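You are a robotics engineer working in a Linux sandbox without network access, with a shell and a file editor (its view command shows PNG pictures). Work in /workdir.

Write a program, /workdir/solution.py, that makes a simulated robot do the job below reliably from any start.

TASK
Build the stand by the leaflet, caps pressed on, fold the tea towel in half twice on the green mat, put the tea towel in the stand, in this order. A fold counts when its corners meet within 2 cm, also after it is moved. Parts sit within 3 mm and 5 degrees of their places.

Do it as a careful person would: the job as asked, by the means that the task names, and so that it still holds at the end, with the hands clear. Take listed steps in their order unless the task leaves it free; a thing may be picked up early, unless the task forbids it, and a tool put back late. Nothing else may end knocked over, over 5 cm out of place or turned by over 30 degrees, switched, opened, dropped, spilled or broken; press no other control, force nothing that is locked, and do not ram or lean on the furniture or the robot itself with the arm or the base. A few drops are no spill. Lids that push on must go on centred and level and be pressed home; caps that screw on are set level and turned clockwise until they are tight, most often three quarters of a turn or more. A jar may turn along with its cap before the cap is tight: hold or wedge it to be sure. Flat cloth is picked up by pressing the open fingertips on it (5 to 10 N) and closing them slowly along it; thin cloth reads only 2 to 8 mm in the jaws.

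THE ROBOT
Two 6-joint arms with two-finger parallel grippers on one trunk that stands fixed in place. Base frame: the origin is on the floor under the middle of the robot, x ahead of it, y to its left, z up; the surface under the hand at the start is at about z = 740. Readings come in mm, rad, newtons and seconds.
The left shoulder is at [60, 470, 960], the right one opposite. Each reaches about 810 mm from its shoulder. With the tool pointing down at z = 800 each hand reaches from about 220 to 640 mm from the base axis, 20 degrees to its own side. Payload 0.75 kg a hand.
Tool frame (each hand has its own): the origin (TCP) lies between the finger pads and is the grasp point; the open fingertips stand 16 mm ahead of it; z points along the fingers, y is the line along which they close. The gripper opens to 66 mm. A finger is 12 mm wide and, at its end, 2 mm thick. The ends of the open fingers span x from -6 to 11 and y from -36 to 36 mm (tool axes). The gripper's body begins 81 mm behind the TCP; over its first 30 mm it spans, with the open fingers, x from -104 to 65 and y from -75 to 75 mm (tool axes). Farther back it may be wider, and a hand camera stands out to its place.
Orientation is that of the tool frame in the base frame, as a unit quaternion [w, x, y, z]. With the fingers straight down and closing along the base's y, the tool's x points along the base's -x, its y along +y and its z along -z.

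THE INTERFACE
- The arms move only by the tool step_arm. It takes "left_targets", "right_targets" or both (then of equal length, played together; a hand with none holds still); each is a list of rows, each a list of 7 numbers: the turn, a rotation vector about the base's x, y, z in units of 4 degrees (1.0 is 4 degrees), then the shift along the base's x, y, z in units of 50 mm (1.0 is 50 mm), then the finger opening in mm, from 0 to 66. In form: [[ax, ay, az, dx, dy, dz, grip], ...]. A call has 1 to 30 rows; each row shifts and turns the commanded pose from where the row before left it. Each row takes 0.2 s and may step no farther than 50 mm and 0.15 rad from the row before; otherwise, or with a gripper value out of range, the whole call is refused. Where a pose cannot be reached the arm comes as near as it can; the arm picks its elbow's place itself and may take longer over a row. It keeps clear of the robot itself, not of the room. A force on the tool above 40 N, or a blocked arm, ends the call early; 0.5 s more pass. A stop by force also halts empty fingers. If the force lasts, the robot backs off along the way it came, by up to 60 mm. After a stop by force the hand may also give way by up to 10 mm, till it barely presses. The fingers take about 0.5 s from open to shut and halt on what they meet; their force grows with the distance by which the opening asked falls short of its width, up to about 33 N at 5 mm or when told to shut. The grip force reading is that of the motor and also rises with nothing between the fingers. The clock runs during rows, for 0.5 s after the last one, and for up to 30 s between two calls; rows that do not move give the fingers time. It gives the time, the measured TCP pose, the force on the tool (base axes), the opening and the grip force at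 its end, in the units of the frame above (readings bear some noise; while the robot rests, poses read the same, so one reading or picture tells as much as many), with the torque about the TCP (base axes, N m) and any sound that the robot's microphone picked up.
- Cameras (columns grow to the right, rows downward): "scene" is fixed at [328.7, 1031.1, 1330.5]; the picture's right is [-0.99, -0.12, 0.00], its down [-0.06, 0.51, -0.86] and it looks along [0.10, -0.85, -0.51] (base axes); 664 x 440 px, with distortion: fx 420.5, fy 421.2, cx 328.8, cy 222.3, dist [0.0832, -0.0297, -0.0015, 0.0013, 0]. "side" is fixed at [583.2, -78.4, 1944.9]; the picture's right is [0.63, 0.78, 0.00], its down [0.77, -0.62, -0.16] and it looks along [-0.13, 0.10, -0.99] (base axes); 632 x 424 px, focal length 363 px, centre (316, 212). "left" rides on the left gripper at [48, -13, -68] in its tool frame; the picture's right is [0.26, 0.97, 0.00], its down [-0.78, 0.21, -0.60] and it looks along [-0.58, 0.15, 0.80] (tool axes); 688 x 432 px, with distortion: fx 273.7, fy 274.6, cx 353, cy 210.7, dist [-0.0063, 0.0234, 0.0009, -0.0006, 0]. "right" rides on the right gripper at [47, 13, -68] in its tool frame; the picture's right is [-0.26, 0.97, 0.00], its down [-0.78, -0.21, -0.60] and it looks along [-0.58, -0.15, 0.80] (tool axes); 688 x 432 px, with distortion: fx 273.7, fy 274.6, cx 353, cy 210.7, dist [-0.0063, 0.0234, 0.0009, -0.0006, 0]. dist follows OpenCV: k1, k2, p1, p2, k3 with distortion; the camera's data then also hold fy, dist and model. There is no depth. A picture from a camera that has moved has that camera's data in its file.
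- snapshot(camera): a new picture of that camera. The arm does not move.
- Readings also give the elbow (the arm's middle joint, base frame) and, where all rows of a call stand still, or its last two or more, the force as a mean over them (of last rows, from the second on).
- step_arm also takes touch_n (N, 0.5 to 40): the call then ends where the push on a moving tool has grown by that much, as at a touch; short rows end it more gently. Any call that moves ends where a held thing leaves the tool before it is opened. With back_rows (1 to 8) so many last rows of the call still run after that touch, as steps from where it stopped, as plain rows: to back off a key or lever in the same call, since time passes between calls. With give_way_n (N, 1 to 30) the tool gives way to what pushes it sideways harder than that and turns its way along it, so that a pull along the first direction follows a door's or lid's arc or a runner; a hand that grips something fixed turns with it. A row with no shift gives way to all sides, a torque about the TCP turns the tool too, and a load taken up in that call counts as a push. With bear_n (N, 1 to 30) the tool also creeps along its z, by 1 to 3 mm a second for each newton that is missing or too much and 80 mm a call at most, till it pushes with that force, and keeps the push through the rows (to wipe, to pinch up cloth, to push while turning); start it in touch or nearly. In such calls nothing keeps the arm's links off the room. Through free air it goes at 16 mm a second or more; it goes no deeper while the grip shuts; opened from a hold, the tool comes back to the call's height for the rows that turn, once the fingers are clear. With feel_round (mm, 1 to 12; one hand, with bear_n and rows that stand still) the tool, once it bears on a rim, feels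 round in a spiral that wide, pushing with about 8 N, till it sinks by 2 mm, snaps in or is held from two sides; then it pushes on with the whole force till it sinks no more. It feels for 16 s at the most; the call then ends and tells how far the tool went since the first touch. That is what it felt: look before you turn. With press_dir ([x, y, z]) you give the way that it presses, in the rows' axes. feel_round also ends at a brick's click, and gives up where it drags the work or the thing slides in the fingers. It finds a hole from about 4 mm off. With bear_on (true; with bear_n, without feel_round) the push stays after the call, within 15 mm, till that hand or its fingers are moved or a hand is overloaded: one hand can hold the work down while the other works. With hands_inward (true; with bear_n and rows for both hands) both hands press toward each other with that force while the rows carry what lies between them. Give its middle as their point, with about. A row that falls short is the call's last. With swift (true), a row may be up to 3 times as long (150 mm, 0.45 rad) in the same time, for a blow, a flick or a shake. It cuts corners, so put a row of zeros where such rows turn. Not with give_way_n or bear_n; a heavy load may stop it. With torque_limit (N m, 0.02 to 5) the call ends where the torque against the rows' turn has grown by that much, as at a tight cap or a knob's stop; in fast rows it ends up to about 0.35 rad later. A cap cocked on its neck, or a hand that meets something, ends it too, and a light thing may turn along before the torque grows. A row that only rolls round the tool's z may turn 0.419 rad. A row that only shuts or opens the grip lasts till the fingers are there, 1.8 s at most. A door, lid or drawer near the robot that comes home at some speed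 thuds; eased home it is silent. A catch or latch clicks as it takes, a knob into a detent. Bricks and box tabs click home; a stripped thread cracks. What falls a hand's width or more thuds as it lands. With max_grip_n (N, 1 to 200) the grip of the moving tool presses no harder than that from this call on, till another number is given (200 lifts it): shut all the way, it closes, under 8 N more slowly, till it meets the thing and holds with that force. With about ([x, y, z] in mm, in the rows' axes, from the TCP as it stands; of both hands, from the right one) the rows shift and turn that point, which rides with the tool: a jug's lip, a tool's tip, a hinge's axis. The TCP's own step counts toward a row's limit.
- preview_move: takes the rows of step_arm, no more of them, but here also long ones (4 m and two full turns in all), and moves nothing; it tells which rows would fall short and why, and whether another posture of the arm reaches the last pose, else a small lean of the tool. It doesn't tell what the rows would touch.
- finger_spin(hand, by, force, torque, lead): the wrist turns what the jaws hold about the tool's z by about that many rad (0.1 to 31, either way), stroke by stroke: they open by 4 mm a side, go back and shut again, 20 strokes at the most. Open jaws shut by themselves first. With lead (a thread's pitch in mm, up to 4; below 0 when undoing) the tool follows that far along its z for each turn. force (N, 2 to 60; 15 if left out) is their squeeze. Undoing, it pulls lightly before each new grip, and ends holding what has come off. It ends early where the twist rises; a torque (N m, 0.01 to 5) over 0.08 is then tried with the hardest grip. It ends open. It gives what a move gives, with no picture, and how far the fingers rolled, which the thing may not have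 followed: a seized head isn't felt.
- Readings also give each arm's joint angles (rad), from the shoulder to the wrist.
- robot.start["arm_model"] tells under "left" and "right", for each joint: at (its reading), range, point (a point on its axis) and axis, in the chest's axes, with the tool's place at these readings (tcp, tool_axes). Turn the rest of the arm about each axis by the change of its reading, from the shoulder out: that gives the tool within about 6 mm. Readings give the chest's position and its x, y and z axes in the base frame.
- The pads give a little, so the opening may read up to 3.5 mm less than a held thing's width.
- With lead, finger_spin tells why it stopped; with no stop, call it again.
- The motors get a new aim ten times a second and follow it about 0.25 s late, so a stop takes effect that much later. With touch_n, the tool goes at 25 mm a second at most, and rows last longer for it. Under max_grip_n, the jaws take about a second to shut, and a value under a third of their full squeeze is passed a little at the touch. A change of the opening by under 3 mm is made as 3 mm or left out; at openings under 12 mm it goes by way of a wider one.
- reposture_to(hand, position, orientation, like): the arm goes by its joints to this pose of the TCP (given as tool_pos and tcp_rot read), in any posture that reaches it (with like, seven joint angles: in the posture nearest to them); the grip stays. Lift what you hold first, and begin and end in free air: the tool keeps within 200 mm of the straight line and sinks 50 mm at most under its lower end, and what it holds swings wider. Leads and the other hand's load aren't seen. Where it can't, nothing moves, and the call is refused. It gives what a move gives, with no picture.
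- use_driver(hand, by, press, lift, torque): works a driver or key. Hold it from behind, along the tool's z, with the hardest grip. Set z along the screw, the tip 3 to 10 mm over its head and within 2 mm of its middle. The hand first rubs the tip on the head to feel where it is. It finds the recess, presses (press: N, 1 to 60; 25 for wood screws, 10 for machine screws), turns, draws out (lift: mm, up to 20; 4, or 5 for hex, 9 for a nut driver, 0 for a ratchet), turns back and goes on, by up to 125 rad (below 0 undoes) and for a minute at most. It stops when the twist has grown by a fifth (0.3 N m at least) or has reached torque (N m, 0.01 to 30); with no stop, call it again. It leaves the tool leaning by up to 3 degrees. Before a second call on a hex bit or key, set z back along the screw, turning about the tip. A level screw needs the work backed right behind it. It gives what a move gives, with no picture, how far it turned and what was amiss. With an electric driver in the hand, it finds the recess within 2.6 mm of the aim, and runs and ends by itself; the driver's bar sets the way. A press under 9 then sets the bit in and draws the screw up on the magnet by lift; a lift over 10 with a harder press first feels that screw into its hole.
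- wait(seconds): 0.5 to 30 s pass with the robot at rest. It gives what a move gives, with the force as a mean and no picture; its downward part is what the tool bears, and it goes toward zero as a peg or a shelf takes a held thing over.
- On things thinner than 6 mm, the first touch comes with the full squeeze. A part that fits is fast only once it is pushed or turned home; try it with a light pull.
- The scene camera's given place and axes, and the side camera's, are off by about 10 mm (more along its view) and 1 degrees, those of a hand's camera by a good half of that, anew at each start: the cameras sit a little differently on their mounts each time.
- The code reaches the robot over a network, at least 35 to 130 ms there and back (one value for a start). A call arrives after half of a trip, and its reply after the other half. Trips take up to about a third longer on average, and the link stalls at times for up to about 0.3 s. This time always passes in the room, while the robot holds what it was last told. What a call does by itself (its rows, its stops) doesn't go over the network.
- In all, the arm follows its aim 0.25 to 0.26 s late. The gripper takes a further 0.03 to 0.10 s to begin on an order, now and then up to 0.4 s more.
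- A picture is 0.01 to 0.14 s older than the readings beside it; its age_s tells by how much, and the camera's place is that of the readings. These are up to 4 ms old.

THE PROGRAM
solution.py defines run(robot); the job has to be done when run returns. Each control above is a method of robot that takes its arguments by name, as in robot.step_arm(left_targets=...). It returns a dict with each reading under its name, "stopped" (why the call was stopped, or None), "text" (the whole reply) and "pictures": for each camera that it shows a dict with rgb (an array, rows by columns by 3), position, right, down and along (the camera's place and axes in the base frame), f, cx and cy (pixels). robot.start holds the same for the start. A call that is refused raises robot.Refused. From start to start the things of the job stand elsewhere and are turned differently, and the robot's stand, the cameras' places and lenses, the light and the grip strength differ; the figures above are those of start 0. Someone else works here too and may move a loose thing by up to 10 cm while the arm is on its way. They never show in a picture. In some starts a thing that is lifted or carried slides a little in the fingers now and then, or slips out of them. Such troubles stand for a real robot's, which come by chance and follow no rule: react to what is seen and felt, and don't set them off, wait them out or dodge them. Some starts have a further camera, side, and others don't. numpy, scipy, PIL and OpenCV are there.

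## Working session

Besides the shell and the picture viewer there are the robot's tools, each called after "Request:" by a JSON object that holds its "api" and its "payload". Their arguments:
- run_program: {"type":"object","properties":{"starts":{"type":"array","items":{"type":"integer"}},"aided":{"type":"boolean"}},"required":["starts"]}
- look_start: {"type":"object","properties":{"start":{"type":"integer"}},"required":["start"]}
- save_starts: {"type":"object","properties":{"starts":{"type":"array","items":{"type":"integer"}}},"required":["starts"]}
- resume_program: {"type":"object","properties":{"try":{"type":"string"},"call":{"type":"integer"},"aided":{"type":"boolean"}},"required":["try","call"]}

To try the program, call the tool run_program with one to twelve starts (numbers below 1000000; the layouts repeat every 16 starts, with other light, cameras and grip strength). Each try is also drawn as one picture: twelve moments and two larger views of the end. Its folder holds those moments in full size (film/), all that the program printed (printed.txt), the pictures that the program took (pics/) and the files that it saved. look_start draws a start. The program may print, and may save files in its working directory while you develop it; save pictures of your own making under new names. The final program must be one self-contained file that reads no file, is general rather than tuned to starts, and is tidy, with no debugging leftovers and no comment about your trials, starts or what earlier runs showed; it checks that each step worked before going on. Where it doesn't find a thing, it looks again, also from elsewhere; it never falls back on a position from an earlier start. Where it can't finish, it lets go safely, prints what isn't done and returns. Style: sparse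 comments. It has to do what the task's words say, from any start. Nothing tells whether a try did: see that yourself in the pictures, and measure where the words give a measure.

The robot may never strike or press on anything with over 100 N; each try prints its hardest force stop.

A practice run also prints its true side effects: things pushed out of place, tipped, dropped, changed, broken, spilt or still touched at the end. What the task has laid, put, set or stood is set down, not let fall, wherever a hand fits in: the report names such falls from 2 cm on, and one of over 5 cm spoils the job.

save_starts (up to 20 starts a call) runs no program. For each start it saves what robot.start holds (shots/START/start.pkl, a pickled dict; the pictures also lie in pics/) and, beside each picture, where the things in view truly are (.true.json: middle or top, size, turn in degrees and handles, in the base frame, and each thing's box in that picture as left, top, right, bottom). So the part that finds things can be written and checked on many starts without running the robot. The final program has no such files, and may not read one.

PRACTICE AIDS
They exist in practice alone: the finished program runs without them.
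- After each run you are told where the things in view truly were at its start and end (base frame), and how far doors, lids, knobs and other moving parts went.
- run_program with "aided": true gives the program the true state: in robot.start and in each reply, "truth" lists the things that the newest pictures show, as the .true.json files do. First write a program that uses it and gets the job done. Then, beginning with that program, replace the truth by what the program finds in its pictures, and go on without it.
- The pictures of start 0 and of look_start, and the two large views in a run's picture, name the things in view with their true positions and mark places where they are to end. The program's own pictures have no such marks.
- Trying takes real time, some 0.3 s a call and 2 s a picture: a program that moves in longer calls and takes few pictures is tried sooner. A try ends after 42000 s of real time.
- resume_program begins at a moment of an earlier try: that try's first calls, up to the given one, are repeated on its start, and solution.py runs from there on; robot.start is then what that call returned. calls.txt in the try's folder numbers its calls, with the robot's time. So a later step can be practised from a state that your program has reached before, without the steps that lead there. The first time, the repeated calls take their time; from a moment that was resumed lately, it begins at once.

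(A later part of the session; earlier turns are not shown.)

Request:
{"api": "resume_program", "payload": {"try": "085_start2", "call": 143, "aided": true}}

```text
start 2: the program ran to its end; ended at 358 s after 85 calls; force stops 0; side effects: tea towel is still touched; picture: runs/087_start2/film.png
truly, at the start (base frame, mm): stand middle [503.0, -452.0, 779.0], turned -92.0 degrees; long slat middle [317.0, 219.0, 754.0], turned 80.0 degrees; long slat middle [376.0, 346.0, 754.0], turned -91.0 degrees; long slat middle [419.0, 346.0, 754.0], turned -91.0 degrees; long slat middle [462.0, 345.0, 754.0], turned -91.0 degrees; short slat middle [505.0, 384.0, 754.0], turned -91.0 degrees; short slat middle [548.0, 384.0, 754.0], turned -91.0 degrees; short slat middle [628.0, 419.0, 754.0], turned -96.0 degrees; short slat middle [716.0, 313.0, 745.0], turned 92.0 degrees; price board middle [503.0, -452.0, 778.0], turned -92.0 degrees; dowel cap middle [547.0, 194.0, 758.0], turned 164.0 degrees; dowel cap middle [609.0, 207.0, 758.0], turned 115.0 degrees; tea towel middle [490.0, -91.0, 741.0], its own corners [[287.0, 60.0, 741.0], [418.0, -320.0, 741.0], [683.0, -240.0, 745.0], [553.0, 140.0, 741.0]], 100% lying open; green mat top [485.0, -70.0, 740.0], turned -90.0 degrees; stand top [503.0, -452.0, 752.0], turned -92.0 degrees; slat board middle [483.0, 345.0, 744.0], turned -91.0 degrees
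truly, at the end (base frame, mm): stand middle [503.0, -452.0, 779.0], turned -92.0 degrees; long slat middle [317.0, 219.0, 754.0], turned 80.0 degrees; long slat middle [376.0, 346.0, 754.0], turned -91.0 degrees; long slat middle [419.0, 346.0, 754.0], turned -91.0 degrees; long slat middle [462.0, 345.0, 754.0], turned -91.0 degrees; short slat middle [505.0, 384.0, 754.0], turned -91.0 degrees; short slat middle [548.0, 384.0, 754.0], turned -91.0 degrees; short slat middle [628.0, 419.0, 754.0], turned -96.0 degrees; short slat middle [716.0, 313.0, 745.0], turned 92.0 degrees; price board middle [503.0, -452.0, 778.0], turned -92.0 degrees; dowel cap middle [547.0, 194.0, 758.0], turned 164.0 degrees; dowel cap middle [609.0, 207.0, 758.0], turned 115.0 degrees; tea towel middle [412.0, -103.0, 745.0], its own corners [[572.0, 29.0, 741.0], [365.0, -256.0, 741.0], [382.0, -254.0, 759.0], [565.0, 12.0, 742.0]], 43% lying open; green mat top [485.0, -70.0, 740.0], turned -90.0 degrees; stand leaflet middle [743.0, -75.0, 873.0], turned -100.0 degrees
```

```bash
cd /workdir/dev && ./lg.sh "TRIAL|GATHER|PEEK.*(before|last)|CHECK" 087; python3 t41.py 087_start2 0 999 up
```

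```text
== 087_start2
PEEK 147 before0 [[652,86,741],[409,-225,741],[416,-225,742],[649,79,742]] gaps [-3,-7,1] [7,0,1]
GATHER [ 2.1   5.1   6.2  13.1   3.98  6.44  1.15] [ 5.1  -2.5  10.3  18.4   6.04  3.92  1.49]
TRIAL 0 (48, 10, 1, 8, 30) before [0. 6. 0. 4. 0. 1.] open 2.1 5.1 from tips [-34.  -2. -44. -12. -22. -15.] moved [-29. -26.  -7. -35.]
PEEK 168 before1 [[621,71,741],[390,-234,741],[405,-229,743],[618,59,742]] gaps [-3,-12,1] [15,5,2]
GATHER [ 6.2   4.7   7.   13.7   4.11  8.04  1.22] [ 3.2  -2.9   9.6  17.7   9.64  5.01  0.97]
TRIAL 1 (60, 10, 1, 8, 30) before [-18.  17.   0.  -6.   7.   2.] open 4.8 3.2 from tips [-29. -12. -43. -15. -25.   3.] moved [-53. -12. -10. -54.]
PEEK 184 before2 [[607,34,741],[368,-253,741],[397,-238,743],[602,22,742]] gaps [-5,-12,1] [29,15,2]
GATHER [ 5.2  -1.4  -1.1  18.5  -3.36 -1.77  0.68] [ 4.9   1.3  -7.6  12.4  -4.69 -6.03  2.05]
TRIAL 2 (48, 8, 0.5, 8, 30) before [-46.  25.   0. -17.   9.   2.] open 2.1 3.5 from tips [-52.  -3. -43. -12. -35.  -7.] moved [ 0.  4. 15.  0.]
PEEK 203 before3 [[606,34,741],[371,-241,741],[397,-238,743],[602,22,742]] gaps [-4,-12,1] [26,3,2]
GATHER [ 2.    4.8   5.9  13.4   3.53  6.82  1.03] [ 0.   -4.4  13.   18.5   1.16  5.3  -4.74]
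TRIAL 3 (42, 8, 1, 8, 14) before [-34.  29.   0. -17.   9.   2.] open 1.8 0.0 from tips [-27. -22. -43. -14. -39. -12.] moved [  0.  -8. -12.   0.]
PEEK 219 before4 [[606,34,741],[365,-256,741],[392,-253,741],[602,22,742]] gaps [-4,-12,1] [27,3,0]
   STOP out of reach ['left hand out of reach, approached as far as the arm can: row 24 (row 24: joint 2 at its end (1 is at the shoulder); short by 3.0 mm and 0.0 rad)']
    raise Trouble(f'a move was stopped: {stopped}')
<run_path>.Trouble: a move was stopped: out of reach
[('up', 163), ('up', 164), ('up', 179), ('up', 180), ('up', 198), ('up', 199), ('up', 214), ('up', 215)]
```

View /workdir/view/a.png

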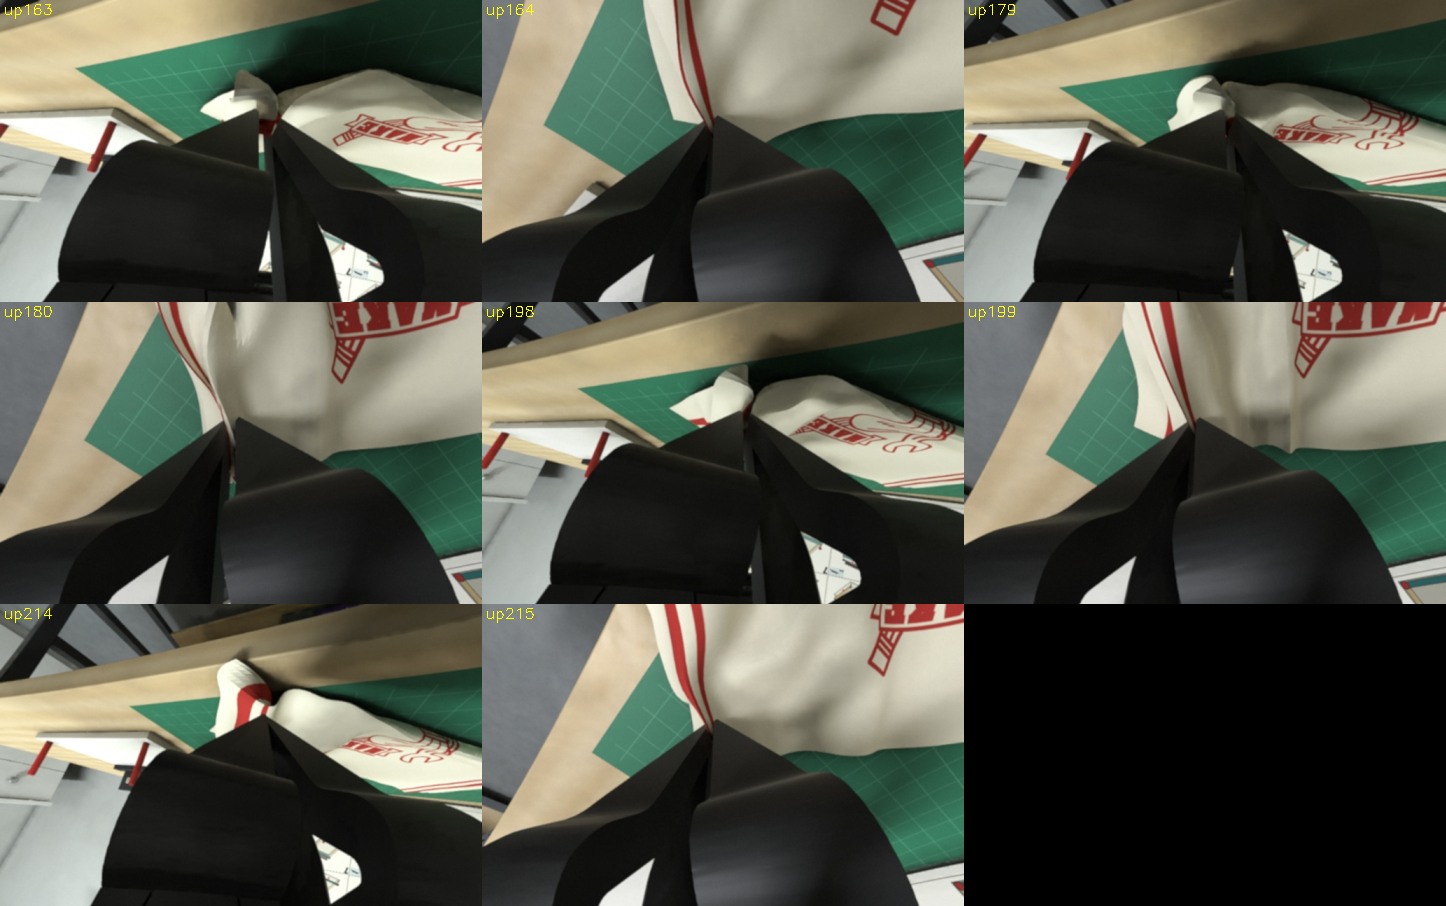

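```bash
cd /workdir; ls runs/057_start9 runs/063_start12; ls dev/*.py | tr '\n' ' '; cd dev; ./lg.sh "TRIAL" 063 068 069; ./lg.sh "SCOOP|scooped|PEEK [0-9]* (end|onend)" 048 049 050 051 052 053 055 056 058 059 060 061 062 | cut -c1-150
```

```text
runs/057_start9:
calls.txt
film.png
log.pkl
log.txt
printed.txt
solution.py

runs/063_start12:
calls.txt
film.png
log.txt
printed.txt
solution.py
dev/_all.py dev/an1.py dev/an2.py dev/an3.py dev/an4.py dev/an5.py dev/ba.py dev/base0.py dev/build.py dev/cloth0.py dev/devtools.py dev/e10.py dev/e11.py dev/e12.py dev/e13.py dev/e14.py dev/e15.py dev/e16.py dev/e17.py dev/e18.py dev/e19.py dev/e2.py dev/e20.py dev/e21.py dev/e22.py dev/e23.py dev/e24.py dev/e25.py dev/e26.py dev/e27.py dev/e28.py dev/e29.py dev/e3.py dev/e30.py dev/e31.py dev/e32.py dev/e33.py dev/e34.py dev/e35.py dev/e36.py dev/e37.py dev/e38.py dev/e39.py dev/e4.py dev/e40.py dev/e41.py dev/e42.py dev/e5.py dev/e6.py dev/e7.py dev/e8.py dev/e9.py dev/ed.py dev/g_build_075.py dev/g_build_076.py dev/h_towel_036.py dev/h_towel_053.py dev/h_towel_064.py dev/h_towel_070.py dev/h_towel_079.py dev/h_towel_083.py dev/h_towel_084.py dev/kin.py dev/lib.py dev/mont.py dev/summ.py dev/t1.py dev/t10.py dev/t11.py dev/t12.py dev/t13.py dev/t14.py dev/t15.py dev/t16.py dev/t2.py dev/t20.py dev/t21.py dev/t22.py dev/t23.py dev/t24.py dev/t25.py dev/t26.py dev/t27.py dev/t28.py dev/t29.py dev/t3.py dev/t30.py dev/t31.py dev/t32.py dev/t33.py dev/t34.py dev/t35.py dev/t36.py dev/t37.py dev/t38.py dev/t39.py dev/t4.py dev/t40.py dev/t41.py dev/t42.py dev/t43.py dev/t44.py dev/t45.py dev/t46.py dev/t47.py dev/t48.py dev/t49.py dev/t5.py dev/t50.py dev/t51.py dev/t6.py dev/t7.py dev/t8.py dev/t9.py dev/tri.py == 063_start12
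TRIAL 0 (36, 1.0, 3.2, 7) before [0. 5. 0. 1. 0. 1.] open 2.5 from tips [  7. -14.  -0.   8. -17.   5.]
TRIAL 1 (36, 0.5, 2, 10) before [ 6. 13.  6.  9. -4.  9.] open 10.1 from tips [  6. -13.  11.   1. -36.  20.]
TRIAL 2 (30, 1.0, 4, 10) before [ 3. 10. 11.  0. -1. 12.] open 2.3 from tips [  7. -19.   3.   6. -20.  14.]
TRIAL 3 (42, 1.2, 5, 10) before [ 1. 11.  6. -0.  2.  8.] open 2.7 from tips [  4. -17.  18.   7. -27.  28.]
TRIAL 4 (48, 1.2, 5, 10) before [ 7.  0.  8.  2.  3. 18.] open 3.2 from tips [  6. -18.   5.   9. -33.  27.]
TRIAL 5 (48, 1.45, 13, 10) before [ 1.  5.  4.  9. -7. 19.] open 3.2 from tips [  7. -22.  -2.   5. -31.  28.]
TRIAL 6 (56, 1.2, 5, 10) before [ 4.  1.  0.  2. -8. 18.] open 3.0 from tips [  6. -25.  -2.   6. -25.  44.]
TRIAL 7 (36, 1.2, 5, 14) before [ 17.  -3.   0. -11.  -2.  18.] open 3.0 from tips [  5. -26. -16.   8. -24.  17.]
== 068_start12
== 069_start5
== 048_start12
PEEK 8 end [[446,184,743],[456,-215,741],[460,-214,742],[451,179,743]] gaps [5,-5,0] [4,1,1]
SCOOP left 0.0 6.7 [-5.1  6.9 12.8] [-41.82  -6.     1.51]
PEEK 17 scooped [[458,151,743],[457,-212,741],[462,-210,742],[456,155,753]] gaps [-2,4,10] [5,2,1]
PEEK 25 end [[449,100,860],[490,-40,741],[498,-37,742],[453,105,875]] gaps [4,5,15] [8,3,1]
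== 049_start12
PEEK 8 end [[446,184,743],[456,-215,741],[460,-214,742],[451,179,743]] gaps [5,-5,0] [4,1,1]
SCOOP left 0.0 4.6 [-5.2  5.9 13.2] [-41.84  -4.94   1.95]
PEEK 16 scooped [[456,145,742],[456,-214,741],[461,-213,742],[453,147,765]] gaps [-3,2,23] [5,1,1]
PEEK 24 end [[452,97,862],[480,-42,741],[484,-40,742],[447,97,886]] gaps [-5,0,24] [4,2,1]
== 050_start12
PEEK 8 end [[446,184,743],[456,-215,741],[460,-214,742],[451,179,743]] gaps [5,-5,0] [4,1,1]
SCOOP left 0.0 2.5 [-4.7  6.4 15.5] [-29.26  -6.23   1.89]
PEEK 18 scooped [[452,167,763],[456,-214,741],[461,-213,742],[459,162,764]] gaps [7,-5,1] [5,1,1]
PEEK 26 end [[457,87,881],[473,-47,741],[479,-45,742],[462,86,880]] gaps [5,-1,-1] [6,2,1]
== 051_start12
PEEK 8 end [[446,184,743],[456,-215,741],[460,-214,742],[451,179,743]] gaps [5,-5,0] [4,1,1]
SCOOP left 0.0 2.7 [-5.   6.5 16.7] [-30.37  -4.68   1.98]
PEEK 16 scooped [[433,173,766],[456,-215,741],[460,-214,742],[442,162,772]] gaps [9,-11,6] [4,1,1]
PEEK 24 end [[423,57,865],[469,-52,741],[473,-51,742],[416,40,853]] gaps [-7,-17,-12] [4,1,1]
== 052_start12
PEEK 8 end [[446,184,743],[456,-215,741],[460,-214,742],[451,179,743]] gaps [5,-5,0] [4,1,1]
SCOOP left 0.0 7.2 [-4.6  6.  15.3] [-21.48  -6.59   3.08]
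PEEK 16 scooped [[449,177,744],[456,-215,741],[460,-214,742],[459,174,747]] gaps [10,-3,3] [4,1,1]
PEEK 24 end [[444,108,855],[447,-44,741],[453,-42,742],[438,42,852]] gaps [-6,-66,-3] [6,2,1]
== 053_start9
PEEK 8 end [[483,217,741],[465,-183,741],[467,-184,743],[479,209,743]] gaps [-4,-8,2] [2,-1,2]
SCOOP left 0.0 2.4 [-5.3  6.8 17. ] [-27.56  -5.71   1.65]
PEEK 16 scooped [[465,211,741],[465,-179,741],[468,-180,743],[455,210,755]] gaps [-10,-1,14] [3,-1,2]
PEEK 24 end [[460,110,866],[476,-47,741],[480,-47,742],[459,88,872]] gaps [-1,-22,6] [4,0,1]
== 055_start9
PEEK 15 end [[435,209,741],[639,-102,741],[644,-99,742],[432,200,743]] gaps [-3,-9,2] [5,3,1]
PEEK 22 onend [[435,208,741],[638,-101,741],[644,-99,742],[433,200,744]] gaps [-2,-8,3] [6,2,1]
SCOOP [ 2.4  -7.    7.1  14.8   0.73  0.01  1.39] [ 3.6   2.1   8.5   6.   -2.12  8.27  2.85]
PEEK 25 scooped [[448,185,757],[633,-101,741],[638,-98,742],[441,180,757]] gaps [-7,-5,0] [5,3,1]
== 056_start9
PEEK 16 end [[411,211,741],[650,-75,741],[656,-72,742],[408,201,743]] gaps [-3,-10,2] [6,3,1]
PEEK 22 onend [[415,208,741],[650,-75,741],[655,-71,742],[412,200,744]] gaps [-3,-8,3] [5,4,1]
SCOOP [ 2.4  -7.4   4.9  15.1   0.15 -0.73  1.33] [ 2.4   1.6   8.6   5.5  -2.28  8.42  2.78]
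PEEK 25 scooped [[429,187,756],[645,-75,741],[649,-70,742],[423,182,757]] gaps [-6,-5,1] [4,5,1]
    raise Trouble(f'the {arm.name} arm cannot reach {pose[:3, 3].round()}')
<run_path>.Trouble: the left arm cannot reach [535.  36. 772.]
== 058_start12
PEEK 16 end [[661,48,743],[405,-219,741],[410,-220,742],[660,40,743]] gaps [-1,-8,0] [5,-1,1]
PEEK 24 onend [[661,48,743],[404,-219,741],[407,-221,742],[660,40,743]] gaps [-1,-8,0] [3,-2,1]
SCOOP [ 0.6   0.5  -9.5   4.1  -6.26 -8.84  0.81] [ 1.7  -6.4  -6.   13.    0.66 -0.32 -1.23]
PEEK 27 scooped [[661,48,743],[417,-196,741],[420,-197,751],[660,40,743]] gaps [-1,-8,0] [3,-1,10]
   STOP stopped in row 3 (left hand): the held thing left the tool; the commanded pose is now the measured one []
    raise Trouble(f'a move was stopped: {stopped}')
<run_path>.Trouble: a move was stopped: stopped in row 3 (left hand): the held thing left the tool; the commanded pose is now the measured one
== 059_start7
PEEK 16 end [[622,23,741],[352,-246,741],[354,-250,743],[615,12,742]] gaps [-7,-11,1] [2,-4,2]
    raise Trouble(f'the {arm.name} arm cannot reach {pose[:3, 3].round()}')
<run_path>.Trouble: the left arm cannot reach [ 254. -173.  772.]
== 060_start12
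PEEK 16 end [[652,34,743],[399,-216,741],[393,-221,741],[651,25,743]] gaps [-1,-9,0] [-6,-5,0]
   STOP None ['left hand out of reach, approached as far as the arm can: row 17 (row 17: the arm would meet the other arm; short by 4.0 mm and 0.0 rad
== 061_start12
PEEK 15 end [[657,44,743],[388,-237,741],[393,-239,742],[656,35,743]] gaps [-1,-9,0] [5,-2,1]
    raise Trouble(f'the {arm.name} arm cannot reach {pose[:3, 3].round()}')
<run_path>.Trouble: the left arm cannot reach [ 292. -161.  759.]
== 062_start12
PEEK 15 end [[658,69,743],[389,-213,741],[381,-217,741],[657,59,743]] gaps [-1,-10,0] [-8,-4,0]
PEEK 23 onend [[658,69,743],[389,-214,741],[382,-219,741],[657,59,743]] gaps [-1,-10,0] [-7,-5,0]
SCOOP [ 1.7  -4.4  -4.2  13.1   0.65  0.49  1.19] [  6.5   -2.    -7.9   13.   -13.65  -8.23   1.65]
PEEK 26 scooped [[652,65,743],[398,-196,740],[394,-193,756],[650,55,743]] gaps [-2,-10,0] [-4,3,16]
```

```bash
cd /workdir && grep "^P = " runs/057_start9/solution.py; sed -n '/    def scoop/,/    def stow/p' runs/057_start9/solution.py | grep -v "#dev"
```

```text
P = dict(aside=12, ahead=18, roll=15, depth=7.5, scoop2=36, hem2=28, aside2=12, pitch2=32, pitch2l=28, open2=50, lift2=265, lead2=2, taut2=8)  #dev
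    def scoop(self, hands, inward, opening, layers):
        """Gathers all layers at an edge: one finger pins them and the other sweeps in along the mat.

        hands is {arm: (spot on the edge, heading, pitch)}.
        """
        tilt = spin(np.cross(inward, UP) * np.arctan2(layers, opening))

        def poses(width, height, back=0.0):
            return {arm: [frame(spot + (opening - 6) * inward + (layers - 1 + height) * UP - back * toward(heading), tilt)
                          @ tip_pose(-width / 2 * inward, heading, pitch)] for arm, (spot, heading, pitch) in hands.items()}

        for arm in hands:
            self.travel(arm, *poses(opening, 60, 30)[arm], opening=opening)
        self.move_together(poses(opening, 9), speed=60)
        self.settle(*hands, within=2)
        self.move_together(poses(opening, -P['depth']), speed=30)
        self.follow(poses(0, -P['depth']), speed=12, pressing=True, grips=dict.fromkeys(hands, 0))
        self.send({arm: [arm.aim] * 2 for arm in hands})
        self.move_together(poses(0, 15), speed=60)
        for arm in hands:
            if arm.opening < 1:
                raise Trouble(f'the {arm.name} hand missed the towel')

    def fold_across(self, edge):
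        """Turns the strip until both hands can take one end, and lays that end on the other.

        Returns the open end, with x pointing out of it, and the side on which the corners lie.
        """
        side = 1 if self.mat[1, 3] > -45 else -1
        lead = self.left if side > 0 else self.right
        turned = frame([self.mat[0, 3] - 8, max(self.lane() + 10, self.mat[1, 3] + 30), CLOTH], rz(side * rad(47)))
        self.slide(edge @ frame([-HALF_WIDTH, 0, 0]), turned, {arm: [20, arm.side * 130, 0] for arm in self.arms})
        near = self.measure_end(lead, turned @ frame([0, side * TOWEL[1], 0], rz(side * np.pi / 2)), -side) @ HALF_TURN
        pitches = {arm: rad(P['pitch2l'] if arm is lead else P['pitch2']) for arm in self.arms}
        hem, aside = P['hem2'], HALF_WIDTH - P['aside2']

        def heading(arm, at):
            return bearing(at[:, 0]) - arm.side * np.pi / 2

        def both(at, *stops):
            """Each stop: where the held end is from at, and its height."""
            return {arm: [over(arm, apply(at, [x - hem, arm.side * (aside + (P['lead2'] if arm is lead else P['taut2'])), height]),
                               heading(arm, at), pitches[arm]) for x, height in stops] for arm in self.arms}

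        self.scoop({arm: (apply(near, [0, arm.side * aside, 0]), heading(arm, near), pitches[arm]) for arm in self.arms},
                   near[:3, 0], P['scoop2'], 2)
        self.move_together(both(near, (2 * hem, 120), (hem - 5, P['lift2'])), speed=100)
        far = near @ frame([187, 0, 0])
        self.move_together(both(far, (-165, 178)), speed=80)
        for stops in ((-120, 150),), ((-60, 90), (-35, 48)):
            self.move_together(both(far, *stops), speed=80)
            view = self.cloth([self.shoot(arm, 'far') for arm in self.arms])
            corner, share = view.corner(far @ frame([0, side * HALF_WIDTH, 0]), side, (100, 25), 45)
            if share > 0.45:
                far = corner @ frame([0, -side * HALF_WIDTH, 0])
        self.move_together(both(far, (-4, 20), (0, 10)), speed=60)
        self.move_together(both(far, (0, -1)), speed=30)
        self.move_together(both(far, (P['open2'] / 2, -1)), speed=20, pressing=True, grips=dict.fromkeys(self.arms, P['open2']))
        self.send({arm: [arm.aim] * 3 for arm in self.arms})
        self.move_together({arm: [raised(arm.pose, 15), leaned(arm, shifted(arm.goal, -110 * arm.goal[:3, 2]))] for arm in self.arms}, speed=80)
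        for arm in self.arms:
            self.rest(arm)
        return far, side


def load_cal(rig, run):
    with open(f'/workdir/runs/{run}/log.pkl', 'rb') as f:
        while True:
            try: e = pickle.load(f)
            except Exception: break
            if e[0] == 'shot':
                arm = getattr(rig, e[3]); arm.errors = e[5]; arm.mount = e[6]
    for arm in rig.arms: arm.goal = arm.pose

def watch(rig, arm, target, heading, distance, tilt):
    rig.travel(arm, view_pose(arm, target, heading, distance, 10, tilt), opening=66)
    rig.watcher = arm.name

def peek(rig, tag, cams=('scene',)):
    cams = ([rig.watcher] if getattr(rig, 'watcher', None) else []) + list(cams)
    for c in cams:
        r = rig.robot.snapshot(camera=c); rig.calls += 1
        keep('peek', tag, c, r['pictures'][c]['rgb'])
    rig.truth = r.get('truth')
    for t in rig.truth or []:
        if t['name'] == 'tea towel':
            c = np.array(t['own_corners'])
            f = lambda v: str(np.round(v).astype(int).tolist()).replace(' ', '')
            say('PEEK', rig.calls, tag, f(c), 'gaps', f(c[3] - c[0]), f(c[2] - c[1]), *(['second', f(c[0] - c[1]), f(c[3] - c[2]), 'worst', round(max(norm(a - b) for a in c for b in c))] if norm(c[0] - c[1]) < 100 else []))
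            return np.array(t['own_corners'])

def rest_pose(arm):
    return tool_pose(arm.shoulder + [260, 0, 40], 0)

def resumed(robot, s, cal):
    now = robot.start
    class R:
        start = pickle.load(open(f'/workdir/shots/{s}/start.pkl', 'rb'))
    rig = Rig(R); rig.robot = robot
    rig.note(robot.wait(seconds=0.5)); load_cal(rig, cal)
    for arm in rig.arms:
        arm.aim = arm.read.copy()
        arm.grip = 0 if arm.opening < 12 else min(66, arm.opening)
    return rig

def run_number():
    import os
    return int(os.path.basename(os.getcwd()).split('_')[0])

def log_of(run):
    out = []
    with open(f'/workdir/runs/{run}/log.pkl', 'rb') as f:
        while True:
            try: out.append(pickle.load(f))
            except Exception: return out

def resumed_job(cls, robot, runs, built=None):
    """runs: the chain of runs; the first holds the calibration."""
    class R:
        start = pickle.load(open(f'/workdir/shots/{int(runs[0].split("start")[1]) % 16}/start.pkl', 'rb'))
    job = cls(R); job.robot = robot
    job.note(robot.wait(seconds=0.5)); load_cal(job, runs[0])
    E = log_of(runs[0])
    for arm in job.arms:
        arm.aim = arm.read.copy(); arm.grip = 0 if arm.opening < 25 else min(66, arm.opening)
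        o, arm.opening = arm.opening, 66
        balance(arm, [Shot(e[4], arm) for e in E if e[0] == 'shot' and e[2] == 'cal' and e[3] == arm.name], MIDDLE); arm.opening = o
    E = [e for run in runs for e in log_of(run) if e[0] == 'stand' and (built is None or e[3] <= built)]
    job.stand, job.built = E[-1][2], LEAFLET[:E[-1][3]]
    job.board = raised(job.stand @ frame([0, -190, 0]), TABLE - BASE)
    for arm in job.arms: job.resync(arm, raised(arm.pose, 5))
    return job

def resumed_cloth(cls, robot, run):
    class R:
        start = pickle.load(open(f'/workdir/shots/{int(run.split("start")[1]) % 16}/start.pkl', 'rb'))
    job = cls(R); job.robot = robot
    job.note(robot.wait(seconds=0.5)); load_cal(job, run)
    E = [e for e in log_of(run) if e[0] == 'shot']
    now = {arm: arm.opening for arm in job.arms}
    for arm in job.arms: arm.opening = 66
    get = lambda tag: [Shot(e[4], getattr(job, e[3])) for e in E if e[2] == tag]
    for arm in job.arms: balance(arm, get('cal'), MIDDLE)
    job.mat = find_mat(get('cal'))
    job.stand, _ = find_stand([s for s in get('survey') if s.arm is job.right][:2], *RIGHT_SIDE)
    for arm in job.arms:
        arm.opening = now[arm]
        arm.aim = arm.read.copy(); arm.grip = 0 if arm.opening < 25 else min(66, arm.opening)
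        job.resync(arm, raised(arm.pose, 5))
    return job


SOURCES = {12: '044_start12', 5: '044_start5', 9: '045_start9', 2: '045_start2', 7: '045_start7'}
VARIANTS = {}
def source():
    import os
    return SOURCES[int(os.path.basename(os.getcwd()).split('start')[1].split('_')[0])]
def run(robot):
    try:
        P.update(VARIANTS.get(run_number(), {})); say(P)
        job = resumed_cloth(Folder, robot, source())
        edge = [e for e in log_of(source()) if e[0] == 'edge'][-1][1]
        peek(job, 'start')
        end, side = job.fold_across(edge)
        job.look(job.right, apply(end, [-80, 0, 0]), 0.5, 300, 13, 25, 'folded'); job.rest(job.right)
        say('FOLD2 done', job.calls); keep('end', end, side)
    except Exception:
        say(traceback.format_exc())
```

```bash
cd /workdir && python3 - <<'E'
exec(open('dev/ed.py').read())
f='src/h_towel.py'
between(f,"P = dict(","PINCH =","P = dict(aside=12, ahead=18, roll=15, bias=3, rate=2.4, outside=6, slide=4, taut=7, scoop2=36, hem2=28, aside2=12, pitch2=35, pitch2l=32, open2=50, lift2=265, lead2=2, taut2=8, force=10, tilts=((0, 36), (3.2, 3.2)))  #dev\n")
between(f,"    def scoop(","    def stow(",'''    def scoop(self, hands, inward, opening):
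        """Turns up all layers at an edge and grips them: one finger pins them and the other sweeps in along the mat.

        hands is {arm: (spot on the edge, heading, pitch)}.
        """
        def poses(widths, height=0.0, back=0.0):
            tilts = [spin(np.cross(inward, UP) * rad(np.interp(opening - width, *P['tilts']))) for width in widths]
            return {arm: [frame(spot + (opening - P['outside']) * inward + height * UP - back * toward(heading), tilt)
                          @ tip_pose(-width / 2 * inward, heading, pitch) for width, tilt in zip(widths, tilts)]
                    for arm, (spot, heading, pitch) in hands.items()}

        for arm in hands:
            self.travel(arm, leaned(arm, *poses([opening], 60, 20)[arm], margin=0), opening=opening)
        self.move_together(poses([opening], 11), speed=60)
        self.settle(*hands, within=2)
        self.move_together(poses([opening]), speed=30)
        push = dict.fromkeys(hands, -P['force'] * UP)
        self.move_together(poses([opening] * 3), speed=0, push=push)
        say('   on end', *[np.r_[tips(arm) - apply(arm.goal, TIP * UP), deg(turn_of(arm.pose @ inverse(arm.goal)) @ np.cross(inward, UP))] for arm in hands])  #dev
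        self.move_together(poses(np.linspace(opening, 0, int(opening / P['rate']) + 1)[1:]), speed=0, grips=dict.fromkeys(hands, 0), push=push)
        self.send({arm: [arm.aim] * 2 for arm in hands})
        say('SCOOP', *[np.r_[arm.opening, arm.force, tips(arm) - apply(arm.goal, TIP * UP)] for arm in hands]); peek(self, 'scooped')  #dev
        self.move_together(poses([0], 15), speed=60)
        say('   lifted', *[arm.opening for arm in hands])  #dev
        for arm in hands:
            if arm.opening < 1:
                raise Trouble(f'the {arm.name} hand missed the towel')

    def hands_at(self, end, half, side):
        """Where the hands take an end of the strip, whose x points into it: {arm: (spot, heading, pitch)}."""
        return {arm: (apply(end, [0, arm.side * (half - P['aside2']), 0]), bearing(end[:, 0]) - arm.side * np.pi / 2,
                      rad(P['pitch2l'] if arm.side == side else P['pitch2'])) for arm in self.arms}

    def strip_place(self):
        """The pose of the strip in which both hands best reach one end and its middle, and the side of that end."""
        outline = [[x * HALF_WIDTH, y * TOWEL[1], 0] for x in (-1, 0, 1) for y in (-1, 1)]

        def merit(option):
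            strip, side = option
            points = apply(strip, outline)
            room = [self.mat[1, 3] + MAT[1] - 5 - points[:, 1].max(), apply(inverse(self.stand), points)[:, 1].min() - 128]
            near = strip @ frame([0, side * TOWEL[1], 0], rz(-side * np.pi / 2))
            for along, spare in ((12, 0), (165, 20)):
                for arm, hand in self.hands_at(near @ frame([along, 0, 0]), HALF_WIDTH, side).items():
                    room += [150 * arm.margin(tip_pose(*hand)) + spare, hand[0][0] - NEAREST]
            return min(room) + 0.02 * np.minimum(room, 30).sum()

        options = [(frame(self.mat[:3, 3] + [MAT[0] + 6 - TOWEL[1] * np.sin(turn) - HALF_WIDTH * np.cos(turn), y, 1], rz(side * turn)), side)
                   for side in (1, -1) for turn in rad(np.arange(24, 55, 3)) for y in range(-50, 51, 10)]
        best = max(options, key=merit); say('PLACE', best[0][:3, 3], float(deg(bearing(best[0][:, 0]))), float(merit(best)))  #dev
        return max(options, key=merit)

    def fold_across(self):
        """Turns the strip until both hands can take one end, and lays that end on the other."""
        turned, side = self.strip_place()
        lead, rear = self.arms[::side]
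        self.slide(self.strip, turned, {arm: np.array([0, arm.side * 145, 0]) for arm in self.arms})
        peek(self, 'turned')  #dev
        near, self.half = self.measure_end(lead, turned @ frame([0, side * TOWEL[1], 0], rz(side * np.pi / 2)))
        self.near, self.side = near @ HALF_TURN, side
        checkpoint(self, 'turned')  #dev
        self.turn_over()

    def turn_over(self):
        near, half, side, hem = self.near, self.half, self.side, P['hem2']
        lead, rear = self.arms[::side]

        def both(at, *stops):
            """Each stop: where the held end is from at, and its height."""
            hands = [self.hands_at(at @ frame([x - hem, -3 * side, height]), half + 5, side) for x, height in stops]
            return {arm: [over(arm, *hand[arm]) for hand in hands] for arm in self.arms}

        c = peek(self, 'before'); k = [0, 3] if side > 0 else [1, 2]; say('BEFORE', *([] if c is None else [apply(inverse(near), c[k]).round().ravel()]))  #dev
        self.scoop(self.hands_at(near, half, side), near[:3, 0], P['scoop2'])
        self.move_together(both(near, (2 * hem, 120), (hem - 5, P['lift2'])), speed=100)
        c = peek(self, 'lifted'); say('GRIP', lead.opening, rear.opening, *([] if c is None else [(apply(inverse(near), c[k]) - apply(inverse(near), tips(lead))).round().ravel()]))  #dev
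        if c is not None and norm(c[k[0]] - c[k[1]]) > 60: raise Trouble('one layer')  #dev
        far = near @ frame([187, 0, 0])
        self.move_together(both(far, (-165, 178)), speed=80)
        for stops in ((-120, 150),), ((-60, 90), (-35, 48)):
            self.move_together(both(far, *stops), speed=80)
            view = self.cloth([self.shoot(arm, 'far') for arm in self.arms])
            corner, share = view.corner(far @ frame([0, side * half, 0]), side, (100, 25), 45)
            c = peek(self, 'far'); say('FAR', corner[:3, 3], float(deg(bearing(corner[:, 0]) - bearing(near[:, 0]))), float(share), apply(inverse(near), corner[:3, 3]))  #dev
            if share > 0.45:
                far = corner @ frame([0, -side * half, 0])
        self.move_together(both(far, (-4, 20), (0, 10)), speed=60)
        self.move_together(both(far, (0, 1)), speed=30)
        say('   pinned', *[np.r_[apply(inverse(far), tips(arm)), deg(np.arcsin(arm.pose[2, 1]))] for arm in self.arms]); peek(self, 'laid')  #dev
        self.move_together(both(far, (P['open2'] / 2, 1)), speed=20, pressing=True, grips=dict.fromkeys(self.arms, P['open2']))
        self.send({arm: [arm.aim] * 3 for arm in self.arms})
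        peek(self, 'opened')  #dev
        self.move_together({arm: [raised(arm.pose, 15), leaned(arm, shifted(arm.goal, -110 * arm.goal[:3, 2]))] for arm in self.arms}, speed=80)
        for arm in self.arms:
            self.rest(arm)
        c = peek(self, 'fold2'); say('FOLD2', *([] if c is None else [apply(inverse(corner), c).round().tolist()]))  #dev
        self.open_end = far

''')
sub(f,("HALF_WIDTH = 68.0\n","HALF_WIDTH = 68.0\nNEAREST = 280.0\n"),
("        self.move_together(both((0, 24, 5, P['roll']), (1, 8, 0, P['roll'] / 2)), speed=60)\n",
 "        self.strip = edge @ frame([-HALF_WIDTH, 0, 0])\n        # The lower layer is to stand out a little at the end that is taken next.\n        edge = edge @ frame([-3, -self.strip_place()[1] * P['bias'], 0])\n        self.move_together(both((0, 24, 5, P['roll']), (1, 8, 0, P['roll'] / 2)), speed=60)\n"),
("        self.strip = edge @ frame([-HALF_WIDTH, 0, 0])\n        self.free_hands()","        self.free_hands()"))
E
grep -n "def find_mat" -A12 src/e_find.py; cd dev; cat > t52.py <<'E'
from lib import *
class R: start=start(0)
job=Job(R); sol.say=print
for s in range(16):
    T=truth_things(s); T=T if isinstance(T,list) else list(T.values())
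    g=lambda n,k:[t for t in T if t['name']==n and k in t]
    st=g('stand','top')[0]
    job.mat=frame(g('green mat','top')[0]['top']); job.stand=frame(st['top'],rz(rad(st['yaw']+90)))
    print(s,job.mat[:2,3],end=' '); t=time.time(); job.strip_place()
print(time.time()-t)
E
python3 t52.py
```

```text
257:def find_mat(shots):
258-    chart = Chart((200, -520), (780, 460), 4.0)
259-    colours = chart.colours(shots, TABLE)
260-    return raised(best_rectangle(chart, 1.0 * (colours == GREEN) - (colours == WOOD), *MAT, 20, 2.0)[0], CLOTH)
261-
262-
263-def on_mat(chart, mat, inset):
264-    return (np.abs(apply(inverse(mat), np.stack([chart.x, chart.y, 0 * chart.x], -1))[..., :2]) < MAT - inset).all(-1)
265-
266-
267-class ClothView:
268-    """Tells cloth from what it lies on in some pictures. Poses of cloth are level."""
269-
0 [485.  30.] PLACE [471.5  40.  741. ] 45.0 24.545697647965657
1 [435. -70.] PLACE [438.43 -40.   741.  ] -36.0 6.983288749618559
2 [485. -70.] PLACE [471.5 -50.  741. ] -45.0 24.426933175496764
3 [435.  30.] PLACE [438.43  30.   741.  ] 36.0 7.419467188454397
4 [435.  30.] PLACE [438.43  40.   741.  ] 36.0 7.340775192225433
5 [ 485. -120.] PLACE [466.87 -80.   741.  ] -48.00000000000001 14.523557304256958
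6 [435.  30.] PLACE [438.43  40.   741.  ] 36.0 7.014779255920829
7 [ 435. -120.] PLACE [432.29 -70.   741.  ] -39.0 -9.615691899668834
8 [435. -20.] PLACE [438.43 -20.   741.  ] -36.0 7.585237613909781
9 [485. -20.] PLACE [471.5 -40.  741. ] -45.0 24.545320999740348
10 [435. -20.] PLACE [438.43 -20.   741.  ] -36.0 7.585237613909781
11 [435.  30.] PLACE [438.43  40.   741.  ] 36.0 7.245678322234652
12 [485. -70.] PLACE [471.5 -50.  741. ] -45.0 24.426933175496764
13 [435.  30.] PLACE [438.43  20.   741.  ] 36.0 7.585273291022111
14 [435. -20.] PLACE [438.43 -10.   741.  ] -36.0 7.414199153040183
15 [485.  30.] PLACE [471.5  40.  741. ] 45.0 24.545697647965657
0.138779878616333
```

```bash
cd /workdir && python3 dev/build.py dev/devtools.py dev/e41.py
```

```text
(no output)
```

Request:
{"api": "run_program", "payload": {"starts": [13,9,7,0], "aided": true}}

```text
start 13: the program ran to its end; ended at 252 s after 152 calls; force stops 0; side effects: tea towel is still touched; picture: runs/088_start13/film.png
truly, at the start (base frame, mm): stand middle [410.0, -343.0, 779.0], turned -89.0 degrees; long slat middle [281.0, 477.0, 754.0], turned -93.0 degrees; long slat middle [324.0, 475.0, 754.0], turned -93.0 degrees; long slat middle [367.0, 472.0, 754.0], turned -93.0 degrees; long slat middle [409.0, 470.0, 754.0], turned -93.0 degrees; short slat middle [746.0, 437.0, 745.0], turned 68.0 degrees; short slat middle [497.0, 506.0, 754.0], turned -93.0 degrees; short slat middle [539.0, 504.0, 754.0], turned -93.0 degrees; short slat middle [582.0, 502.0, 754.0], turned -93.0 degrees; price board middle [410.0, -343.0, 778.0], turned -89.0 degrees; dowel cap middle [452.0, 323.0, 758.0], turned -36.0 degrees; dowel cap middle [568.0, 324.0,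 758.0], turned 119.0 degrees; tea towel middle [412.0, -16.0, 741.0], its own corners [[233.0, 162.0, 741.0], [308.0, -231.0, 742.0], [582.0, -190.0, 741.0], [507.0, 205.0, 741.0]], 100% lying open; green mat top [435.0, 30.0, 740.0], turned -90.0 degrees; stand top [410.0, -343.0, 752.0], turned -89.0 degrees; slat board middle [431.0, 469.0, 744.0], turned -93.0 degrees
truly, at the end (base frame, mm): stand middle [410.0, -343.0, 779.0], turned -89.0 degrees; long slat middle [281.0, 477.0, 754.0], turned -93.0 degrees; long slat middle [324.0, 475.0, 754.0], turned -93.0 degrees; long slat middle [367.0, 472.0, 754.0], turned -93.0 degrees; long slat middle [409.0, 470.0, 754.0], turned -93.0 degrees; short slat middle [746.0, 437.0, 745.0], turned 68.0 degrees; short slat middle [497.0, 506.0, 754.0], turned -93.0 degrees; short slat middle [539.0, 504.0, 754.0], turned -93.0 degrees; short slat middle [582.0, 502.0, 754.0], turned -93.0 degrees; price board middle [410.0, -343.0, 778.0], turned -89.0 degrees; dowel cap middle [452.0, 323.0, 758.0], turned -36.0 degrees; dowel cap middle [568.0, 324.0, 758.0], turned 119.0 degrees; tea towel middle [361.0, 133.0, 841.0], its own corners [[223.0, 199.0, 926.0], [496.0, 64.0, 741.0], [502.0, 66.0, 743.0], [374.0, 225.0, 1015.0]], 32% lying open; green mat top [435.0, 30.0, 740.0], turned -90.0 degrees; stand top [410.0, -343.0, 752.0], turned -89.0 degrees; slat board middle [431.0, 469.0, 744.0], turned -93.0 degrees

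start 9: the program ran to its end; ended at 238 s after 143 calls; force stops 0; side effects: none; picture: runs/088_start9/film.png
truly, at the start (base frame, mm): stand middle [501.0, -383.0, 779.0], turned -77.0 degrees; long slat middle [338.0, 394.0, 754.0], turned -93.0 degrees; long slat middle [381.0, 392.0, 754.0], turned -93.0 degrees; long slat middle [423.0, 390.0, 754.0], turned -93.0 degrees; long slat middle [466.0, 388.0, 754.0], turned -93.0 degrees; short slat middle [511.0, 426.0, 754.0], turned -93.0 degrees; short slat middle [754.0, 363.0, 745.0], turned 103.0 degrees; short slat middle [596.0, 421.0, 754.0], turned -93.0 degrees; short slat middle [639.0, 419.0, 754.0], turned -93.0 degrees; price board middle [501.0, -383.0, 778.0], turned -77.0 degrees; dowel cap middle [548.0, 357.0, 758.0], turned 177.0 degrees; dowel cap middle [642.0, 241.0, 758.0], turned -170.0 degrees; tea towel middle [525.0, -4.0, 741.0], its own corners [[364.0, 190.0, 741.0], [401.0, -208.0, 741.0], [677.0, -194.0, 741.0], [640.0, 206.0, 741.0]], 100% lying open; green mat top [485.0, -20.0, 740.0], turned -90.0 degrees; stand top [501.0, -383.0, 752.0], turned -77.0 degrees; slat board middle [488.0, 387.0, 744.0], turned -93.0 degrees
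truly, at the end (base frame, mm): stand middle [501.0, -383.0, 779.0], turned -77.0 degrees; long slat middle [338.0, 394.0, 754.0], turned -93.0 degrees; long slat middle [381.0, 392.0, 754.0], turned -93.0 degrees; long slat middle [423.0, 390.0, 754.0], turned -93.0 degrees; long slat middle [466.0, 388.0, 754.0], turned -93.0 degrees; short slat middle [511.0, 426.0, 754.0], turned -93.0 degrees; short slat middle [754.0, 363.0, 745.0], turned 103.0 degrees; short slat middle [596.0, 421.0, 754.0], turned -93.0 degrees; short slat middle [639.0, 419.0, 754.0], turned -93.0 degrees; price board middle [501.0, -383.0, 778.0], turned -77.0 degrees; dowel cap middle [548.0, 357.0, 758.0], turned 177.0 degrees; dowel cap middle [642.0, 241.0, 758.0], turned -170.0 degrees; tea towel middle [477.0, -53.0, 743.0], its own corners [[659.0, 63.0, 741.0], [414.0, -235.0, 741.0], [415.0, -233.0, 743.0], [651.0, 62.0, 743.0]], 51% lying open; green mat top [485.0, -20.0, 740.0], turned -90.0 degrees; stand top [501.0, -383.0, 752.0], turned -77.0 degrees; stand leaflet middle [788.0, -10.0, 873.0], turned -93.0 degrees

start 7: the program ran to its end; ended at 240 s after 144 calls; force stops 0; side effects: none; picture: runs/088_start7/film.png
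truly, at the start (base frame, mm): stand middle [449.0, -460.0, 779.0], turned -70.0 degrees; long slat middle [282.0, 308.0, 754.0], turned -89.0 degrees; long slat middle [325.0, 309.0, 754.0], turned -89.0 degrees; long slat middle [368.0, 309.0, 754.0], turned -89.0 degrees; long slat middle [411.0, 310.0, 754.0], turned -89.0 degrees; short slat middle [453.0, 350.0, 754.0], turned -89.0 degrees; short slat middle [496.0, 351.0, 754.0], turned -89.0 degrees; short slat middle [539.0, 351.0, 754.0], turned -89.0 degrees; short slat middle [745.0, 324.0, 745.0], turned -96.0 degrees; price board middle [449.0, -460.0, 778.0], turned -70.0 degrees; dowel cap middle [508.0, 181.0, 758.0], turned -2.0 degrees; dowel cap middle [688.0, 157.0, 749.0], turned 123.0 degrees; tea towel middle [411.0, -118.0, 741.0], its own corners [[320.0, 117.0, 741.0], [229.0, -273.0, 741.0], [496.0, -346.0, 741.0], [588.0, 44.0, 741.0]], 100% lying open; green mat top [435.0, -120.0, 740.0], turned -90.0 degrees; stand top [449.0, -460.0, 752.0], turned -70.0 degrees; slat board middle [432.0, 310.0, 744.0], turned -89.0 degrees
truly, at the end (base frame, mm): stand middle [449.0, -460.0, 779.0], turned -70.0 degrees; long slat middle [282.0, 308.0, 754.0], turned -89.0 degrees; long slat middle [325.0, 309.0, 754.0], turned -89.0 degrees; long slat middle [368.0, 309.0, 754.0], turned -89.0 degrees; long slat middle [411.0, 310.0, 754.0], turned -89.0 degrees; short slat middle [453.0, 350.0, 754.0], turned -89.0 degrees; short slat middle [496.0, 351.0, 754.0], turned -89.0 degrees; short slat middle [539.0, 351.0, 754.0], turned -89.0 degrees; short slat middle [745.0, 324.0, 745.0], turned -96.0 degrees; price board middle [449.0, -460.0, 778.0], turned -70.0 degrees; dowel cap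 middle [508.0, 181.0, 758.0], turned -2.0 degrees; dowel cap middle [688.0, 157.0, 749.0], turned 123.0 degrees; tea towel middle [429.0, -83.0, 743.0], its own corners [[604.0, 45.0, 741.0], [368.0, -272.0, 741.0], [373.0, -273.0, 742.0], [598.0, 37.0, 743.0]], 51% lying open; green mat top [435.0, -120.0, 740.0], turned -90.0 degrees; stand top [449.0, -460.0, 752.0], turned -70.0 degrees; stand leaflet middle [756.0, -125.0, 873.0], turned -94.0 degrees

start 0: the program ran to its end; ended at 264 s after 159 calls; force stops 0; side effects: tea towel is still touched; picture: runs/088_start0/film.png
truly, at the start (base frame, mm): stand middle [499.0, -344.0, 779.0], turned -98.0 degrees; long slat middle [328.0, 432.0, 754.0], turned -87.0 degrees; long slat middle [371.0, 435.0, 754.0], turned -87.0 degrees; long slat middle [414.0, 437.0, 754.0], turned -87.0 degrees; long slat middle [457.0, 440.0, 754.0], turned -87.0 degrees; short slat middle [497.0, 482.0, 754.0], turned -87.0 degrees; short slat middle [540.0, 484.0, 754.0], turned -87.0 degrees; short slat middle [583.0, 486.0, 754.0], turned -87.0 degrees; short slat middle [628.0, 520.0, 754.0], turned 86.0 degrees; price board middle [499.0, -344.0, 778.0], turned -98.0 degrees; dowel cap middle [514.0, 295.0, 758.0], turned -160.0 degrees; dowel cap middle [628.0, 310.0, 758.0], turned -46.0 degrees; tea towel middle [433.0, 32.0, 741.0], its own corners [[327.0, 261.0, 741.0], [262.0, -134.0, 733.0], [532.0, -190.0, 741.0], [599.0, 205.0, 741.0]], 100% lying open; green mat top [485.0, 30.0, 740.0], turned -90.0 degrees; stand top [499.0, -344.0, 752.0], turned -98.0 degrees
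truly, at the end (base frame, mm): stand middle [499.0, -344.0, 779.0], turned -98.0 degrees; long slat middle [328.0, 432.0, 754.0], turned -87.0 degrees; long slat middle [371.0, 435.0, 754.0], turned -87.0 degrees; long slat middle [414.0, 437.0, 754.0], turned -87.0 degrees; long slat middle [457.0, 440.0, 754.0], turned -87.0 degrees; short slat middle [497.0, 482.0, 754.0], turned -87.0 degrees; short slat middle [540.0, 484.0, 754.0], turned -87.0 degrees; short slat middle [583.0, 486.0, 754.0], turned -87.0 degrees; short slat middle [628.0, 520.0, 754.0], turned 86.0 degrees; price board middle [499.0, -344.0, 778.0], turned -98.0 degrees; dowel cap middle [514.0, 295.0, 758.0], turned -160.0 degrees; dowel cap middle [628.0, 310.0, 758.0], turned -46.0 degrees; tea towel middle [468.0, 53.0, 748.0], its own corners [[409.0, 232.0, 741.0], [637.0, -28.0, 741.0], [637.0, -25.0, 742.0], [421.0, 210.0, 761.0]], 45% lying open; green mat top [485.0, 30.0, 740.0], turned -90.0 degrees; slat board middle [478.0, 441.0, 744.0], turned -87.0 degrees; stand leaflet middle [787.0, 54.0, 873.0], turned -96.0 degrees
```

```bash
cd /workdir/dev && ./lg.sh "PEEK.*(laid1|fold2)|BEFORE|SCOOP|GRIP|FOLD2|CHECKPOINT turned" 088
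```

```text
== 088_start0
PEEK 127 laid1 [[422,214,741],[454,-179,741],[457,-177,742],[419,215,743]] gaps [-3,1,2] [3,2,1]
CHECKPOINT turned 142 t 237.3
BEFORE [ 5. 66. -1. -1. 66.  0.]
   STOP stopped in row 15 (right hand): the held thing left the tool; the commanded pose is now the measured one []
SCOOP [ 2.2  -5.2   5.8  20.5  -4.22  6.42  0.59] [  0.    -0.5   10.3    9.4  -21.03  12.81  -1.  ]
    raise Trouble(f'the {arm.name} hand missed the towel')
<run_path>.Trouble: the right hand missed the towel
== 088_start13
PEEK 124 laid1 [[428,214,741],[409,-187,741],[412,-188,743],[425,206,743]] gaps [-3,-8,2] [3,-1,2]
CHECKPOINT turned 139 t 227.9
BEFORE [ 1. 65. -1. 13. 59.  1.]
SCOOP [ 2.9  -7.4   7.3  24.5  -5.41  5.85  0.99] [ 7.5   1.3  10.5  13.4  -3.78  4.83 -0.5 ]
GRIP 1.7 2.3 [ -58. -137.  -83.    1.    4.    5.]
    if c is not None and norm(c[k[0]] - c[k[1]]) > 60: raise Trouble('one layer')  #dev
<run_path>.Trouble: one layer
== 088_start7
PEEK 126 laid1 [[425,132,741],[411,-267,741],[411,-268,743],[422,126,743]] gaps [-3,-6,2] [0,-1,2]
CHECKPOINT turned 141 t 230.2
BEFORE [  4. -68.  -1.   5. -73.   0.]
    raise Trouble(f'the {arm.name} arm cannot reach {pose[:3, 3].round()}')
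<run_path>.Trouble: the left arm cannot reach [ 249. -194.  804.]
== 088_start9
PEEK 125 laid1 [[472,203,741],[469,-198,741],[473,-194,742],[467,200,743]] gaps [-5,-3,2] [4,4,1]
CHECKPOINT turned 140 t 228.7
BEFORE [ 10. -72.  -1.  12. -72.   1.]
    raise Trouble(f'the {arm.name} arm cannot reach {pose[:3, 3].round()}')
<run_path>.Trouble: the left arm cannot reach [ 300. -162.  775.]
```

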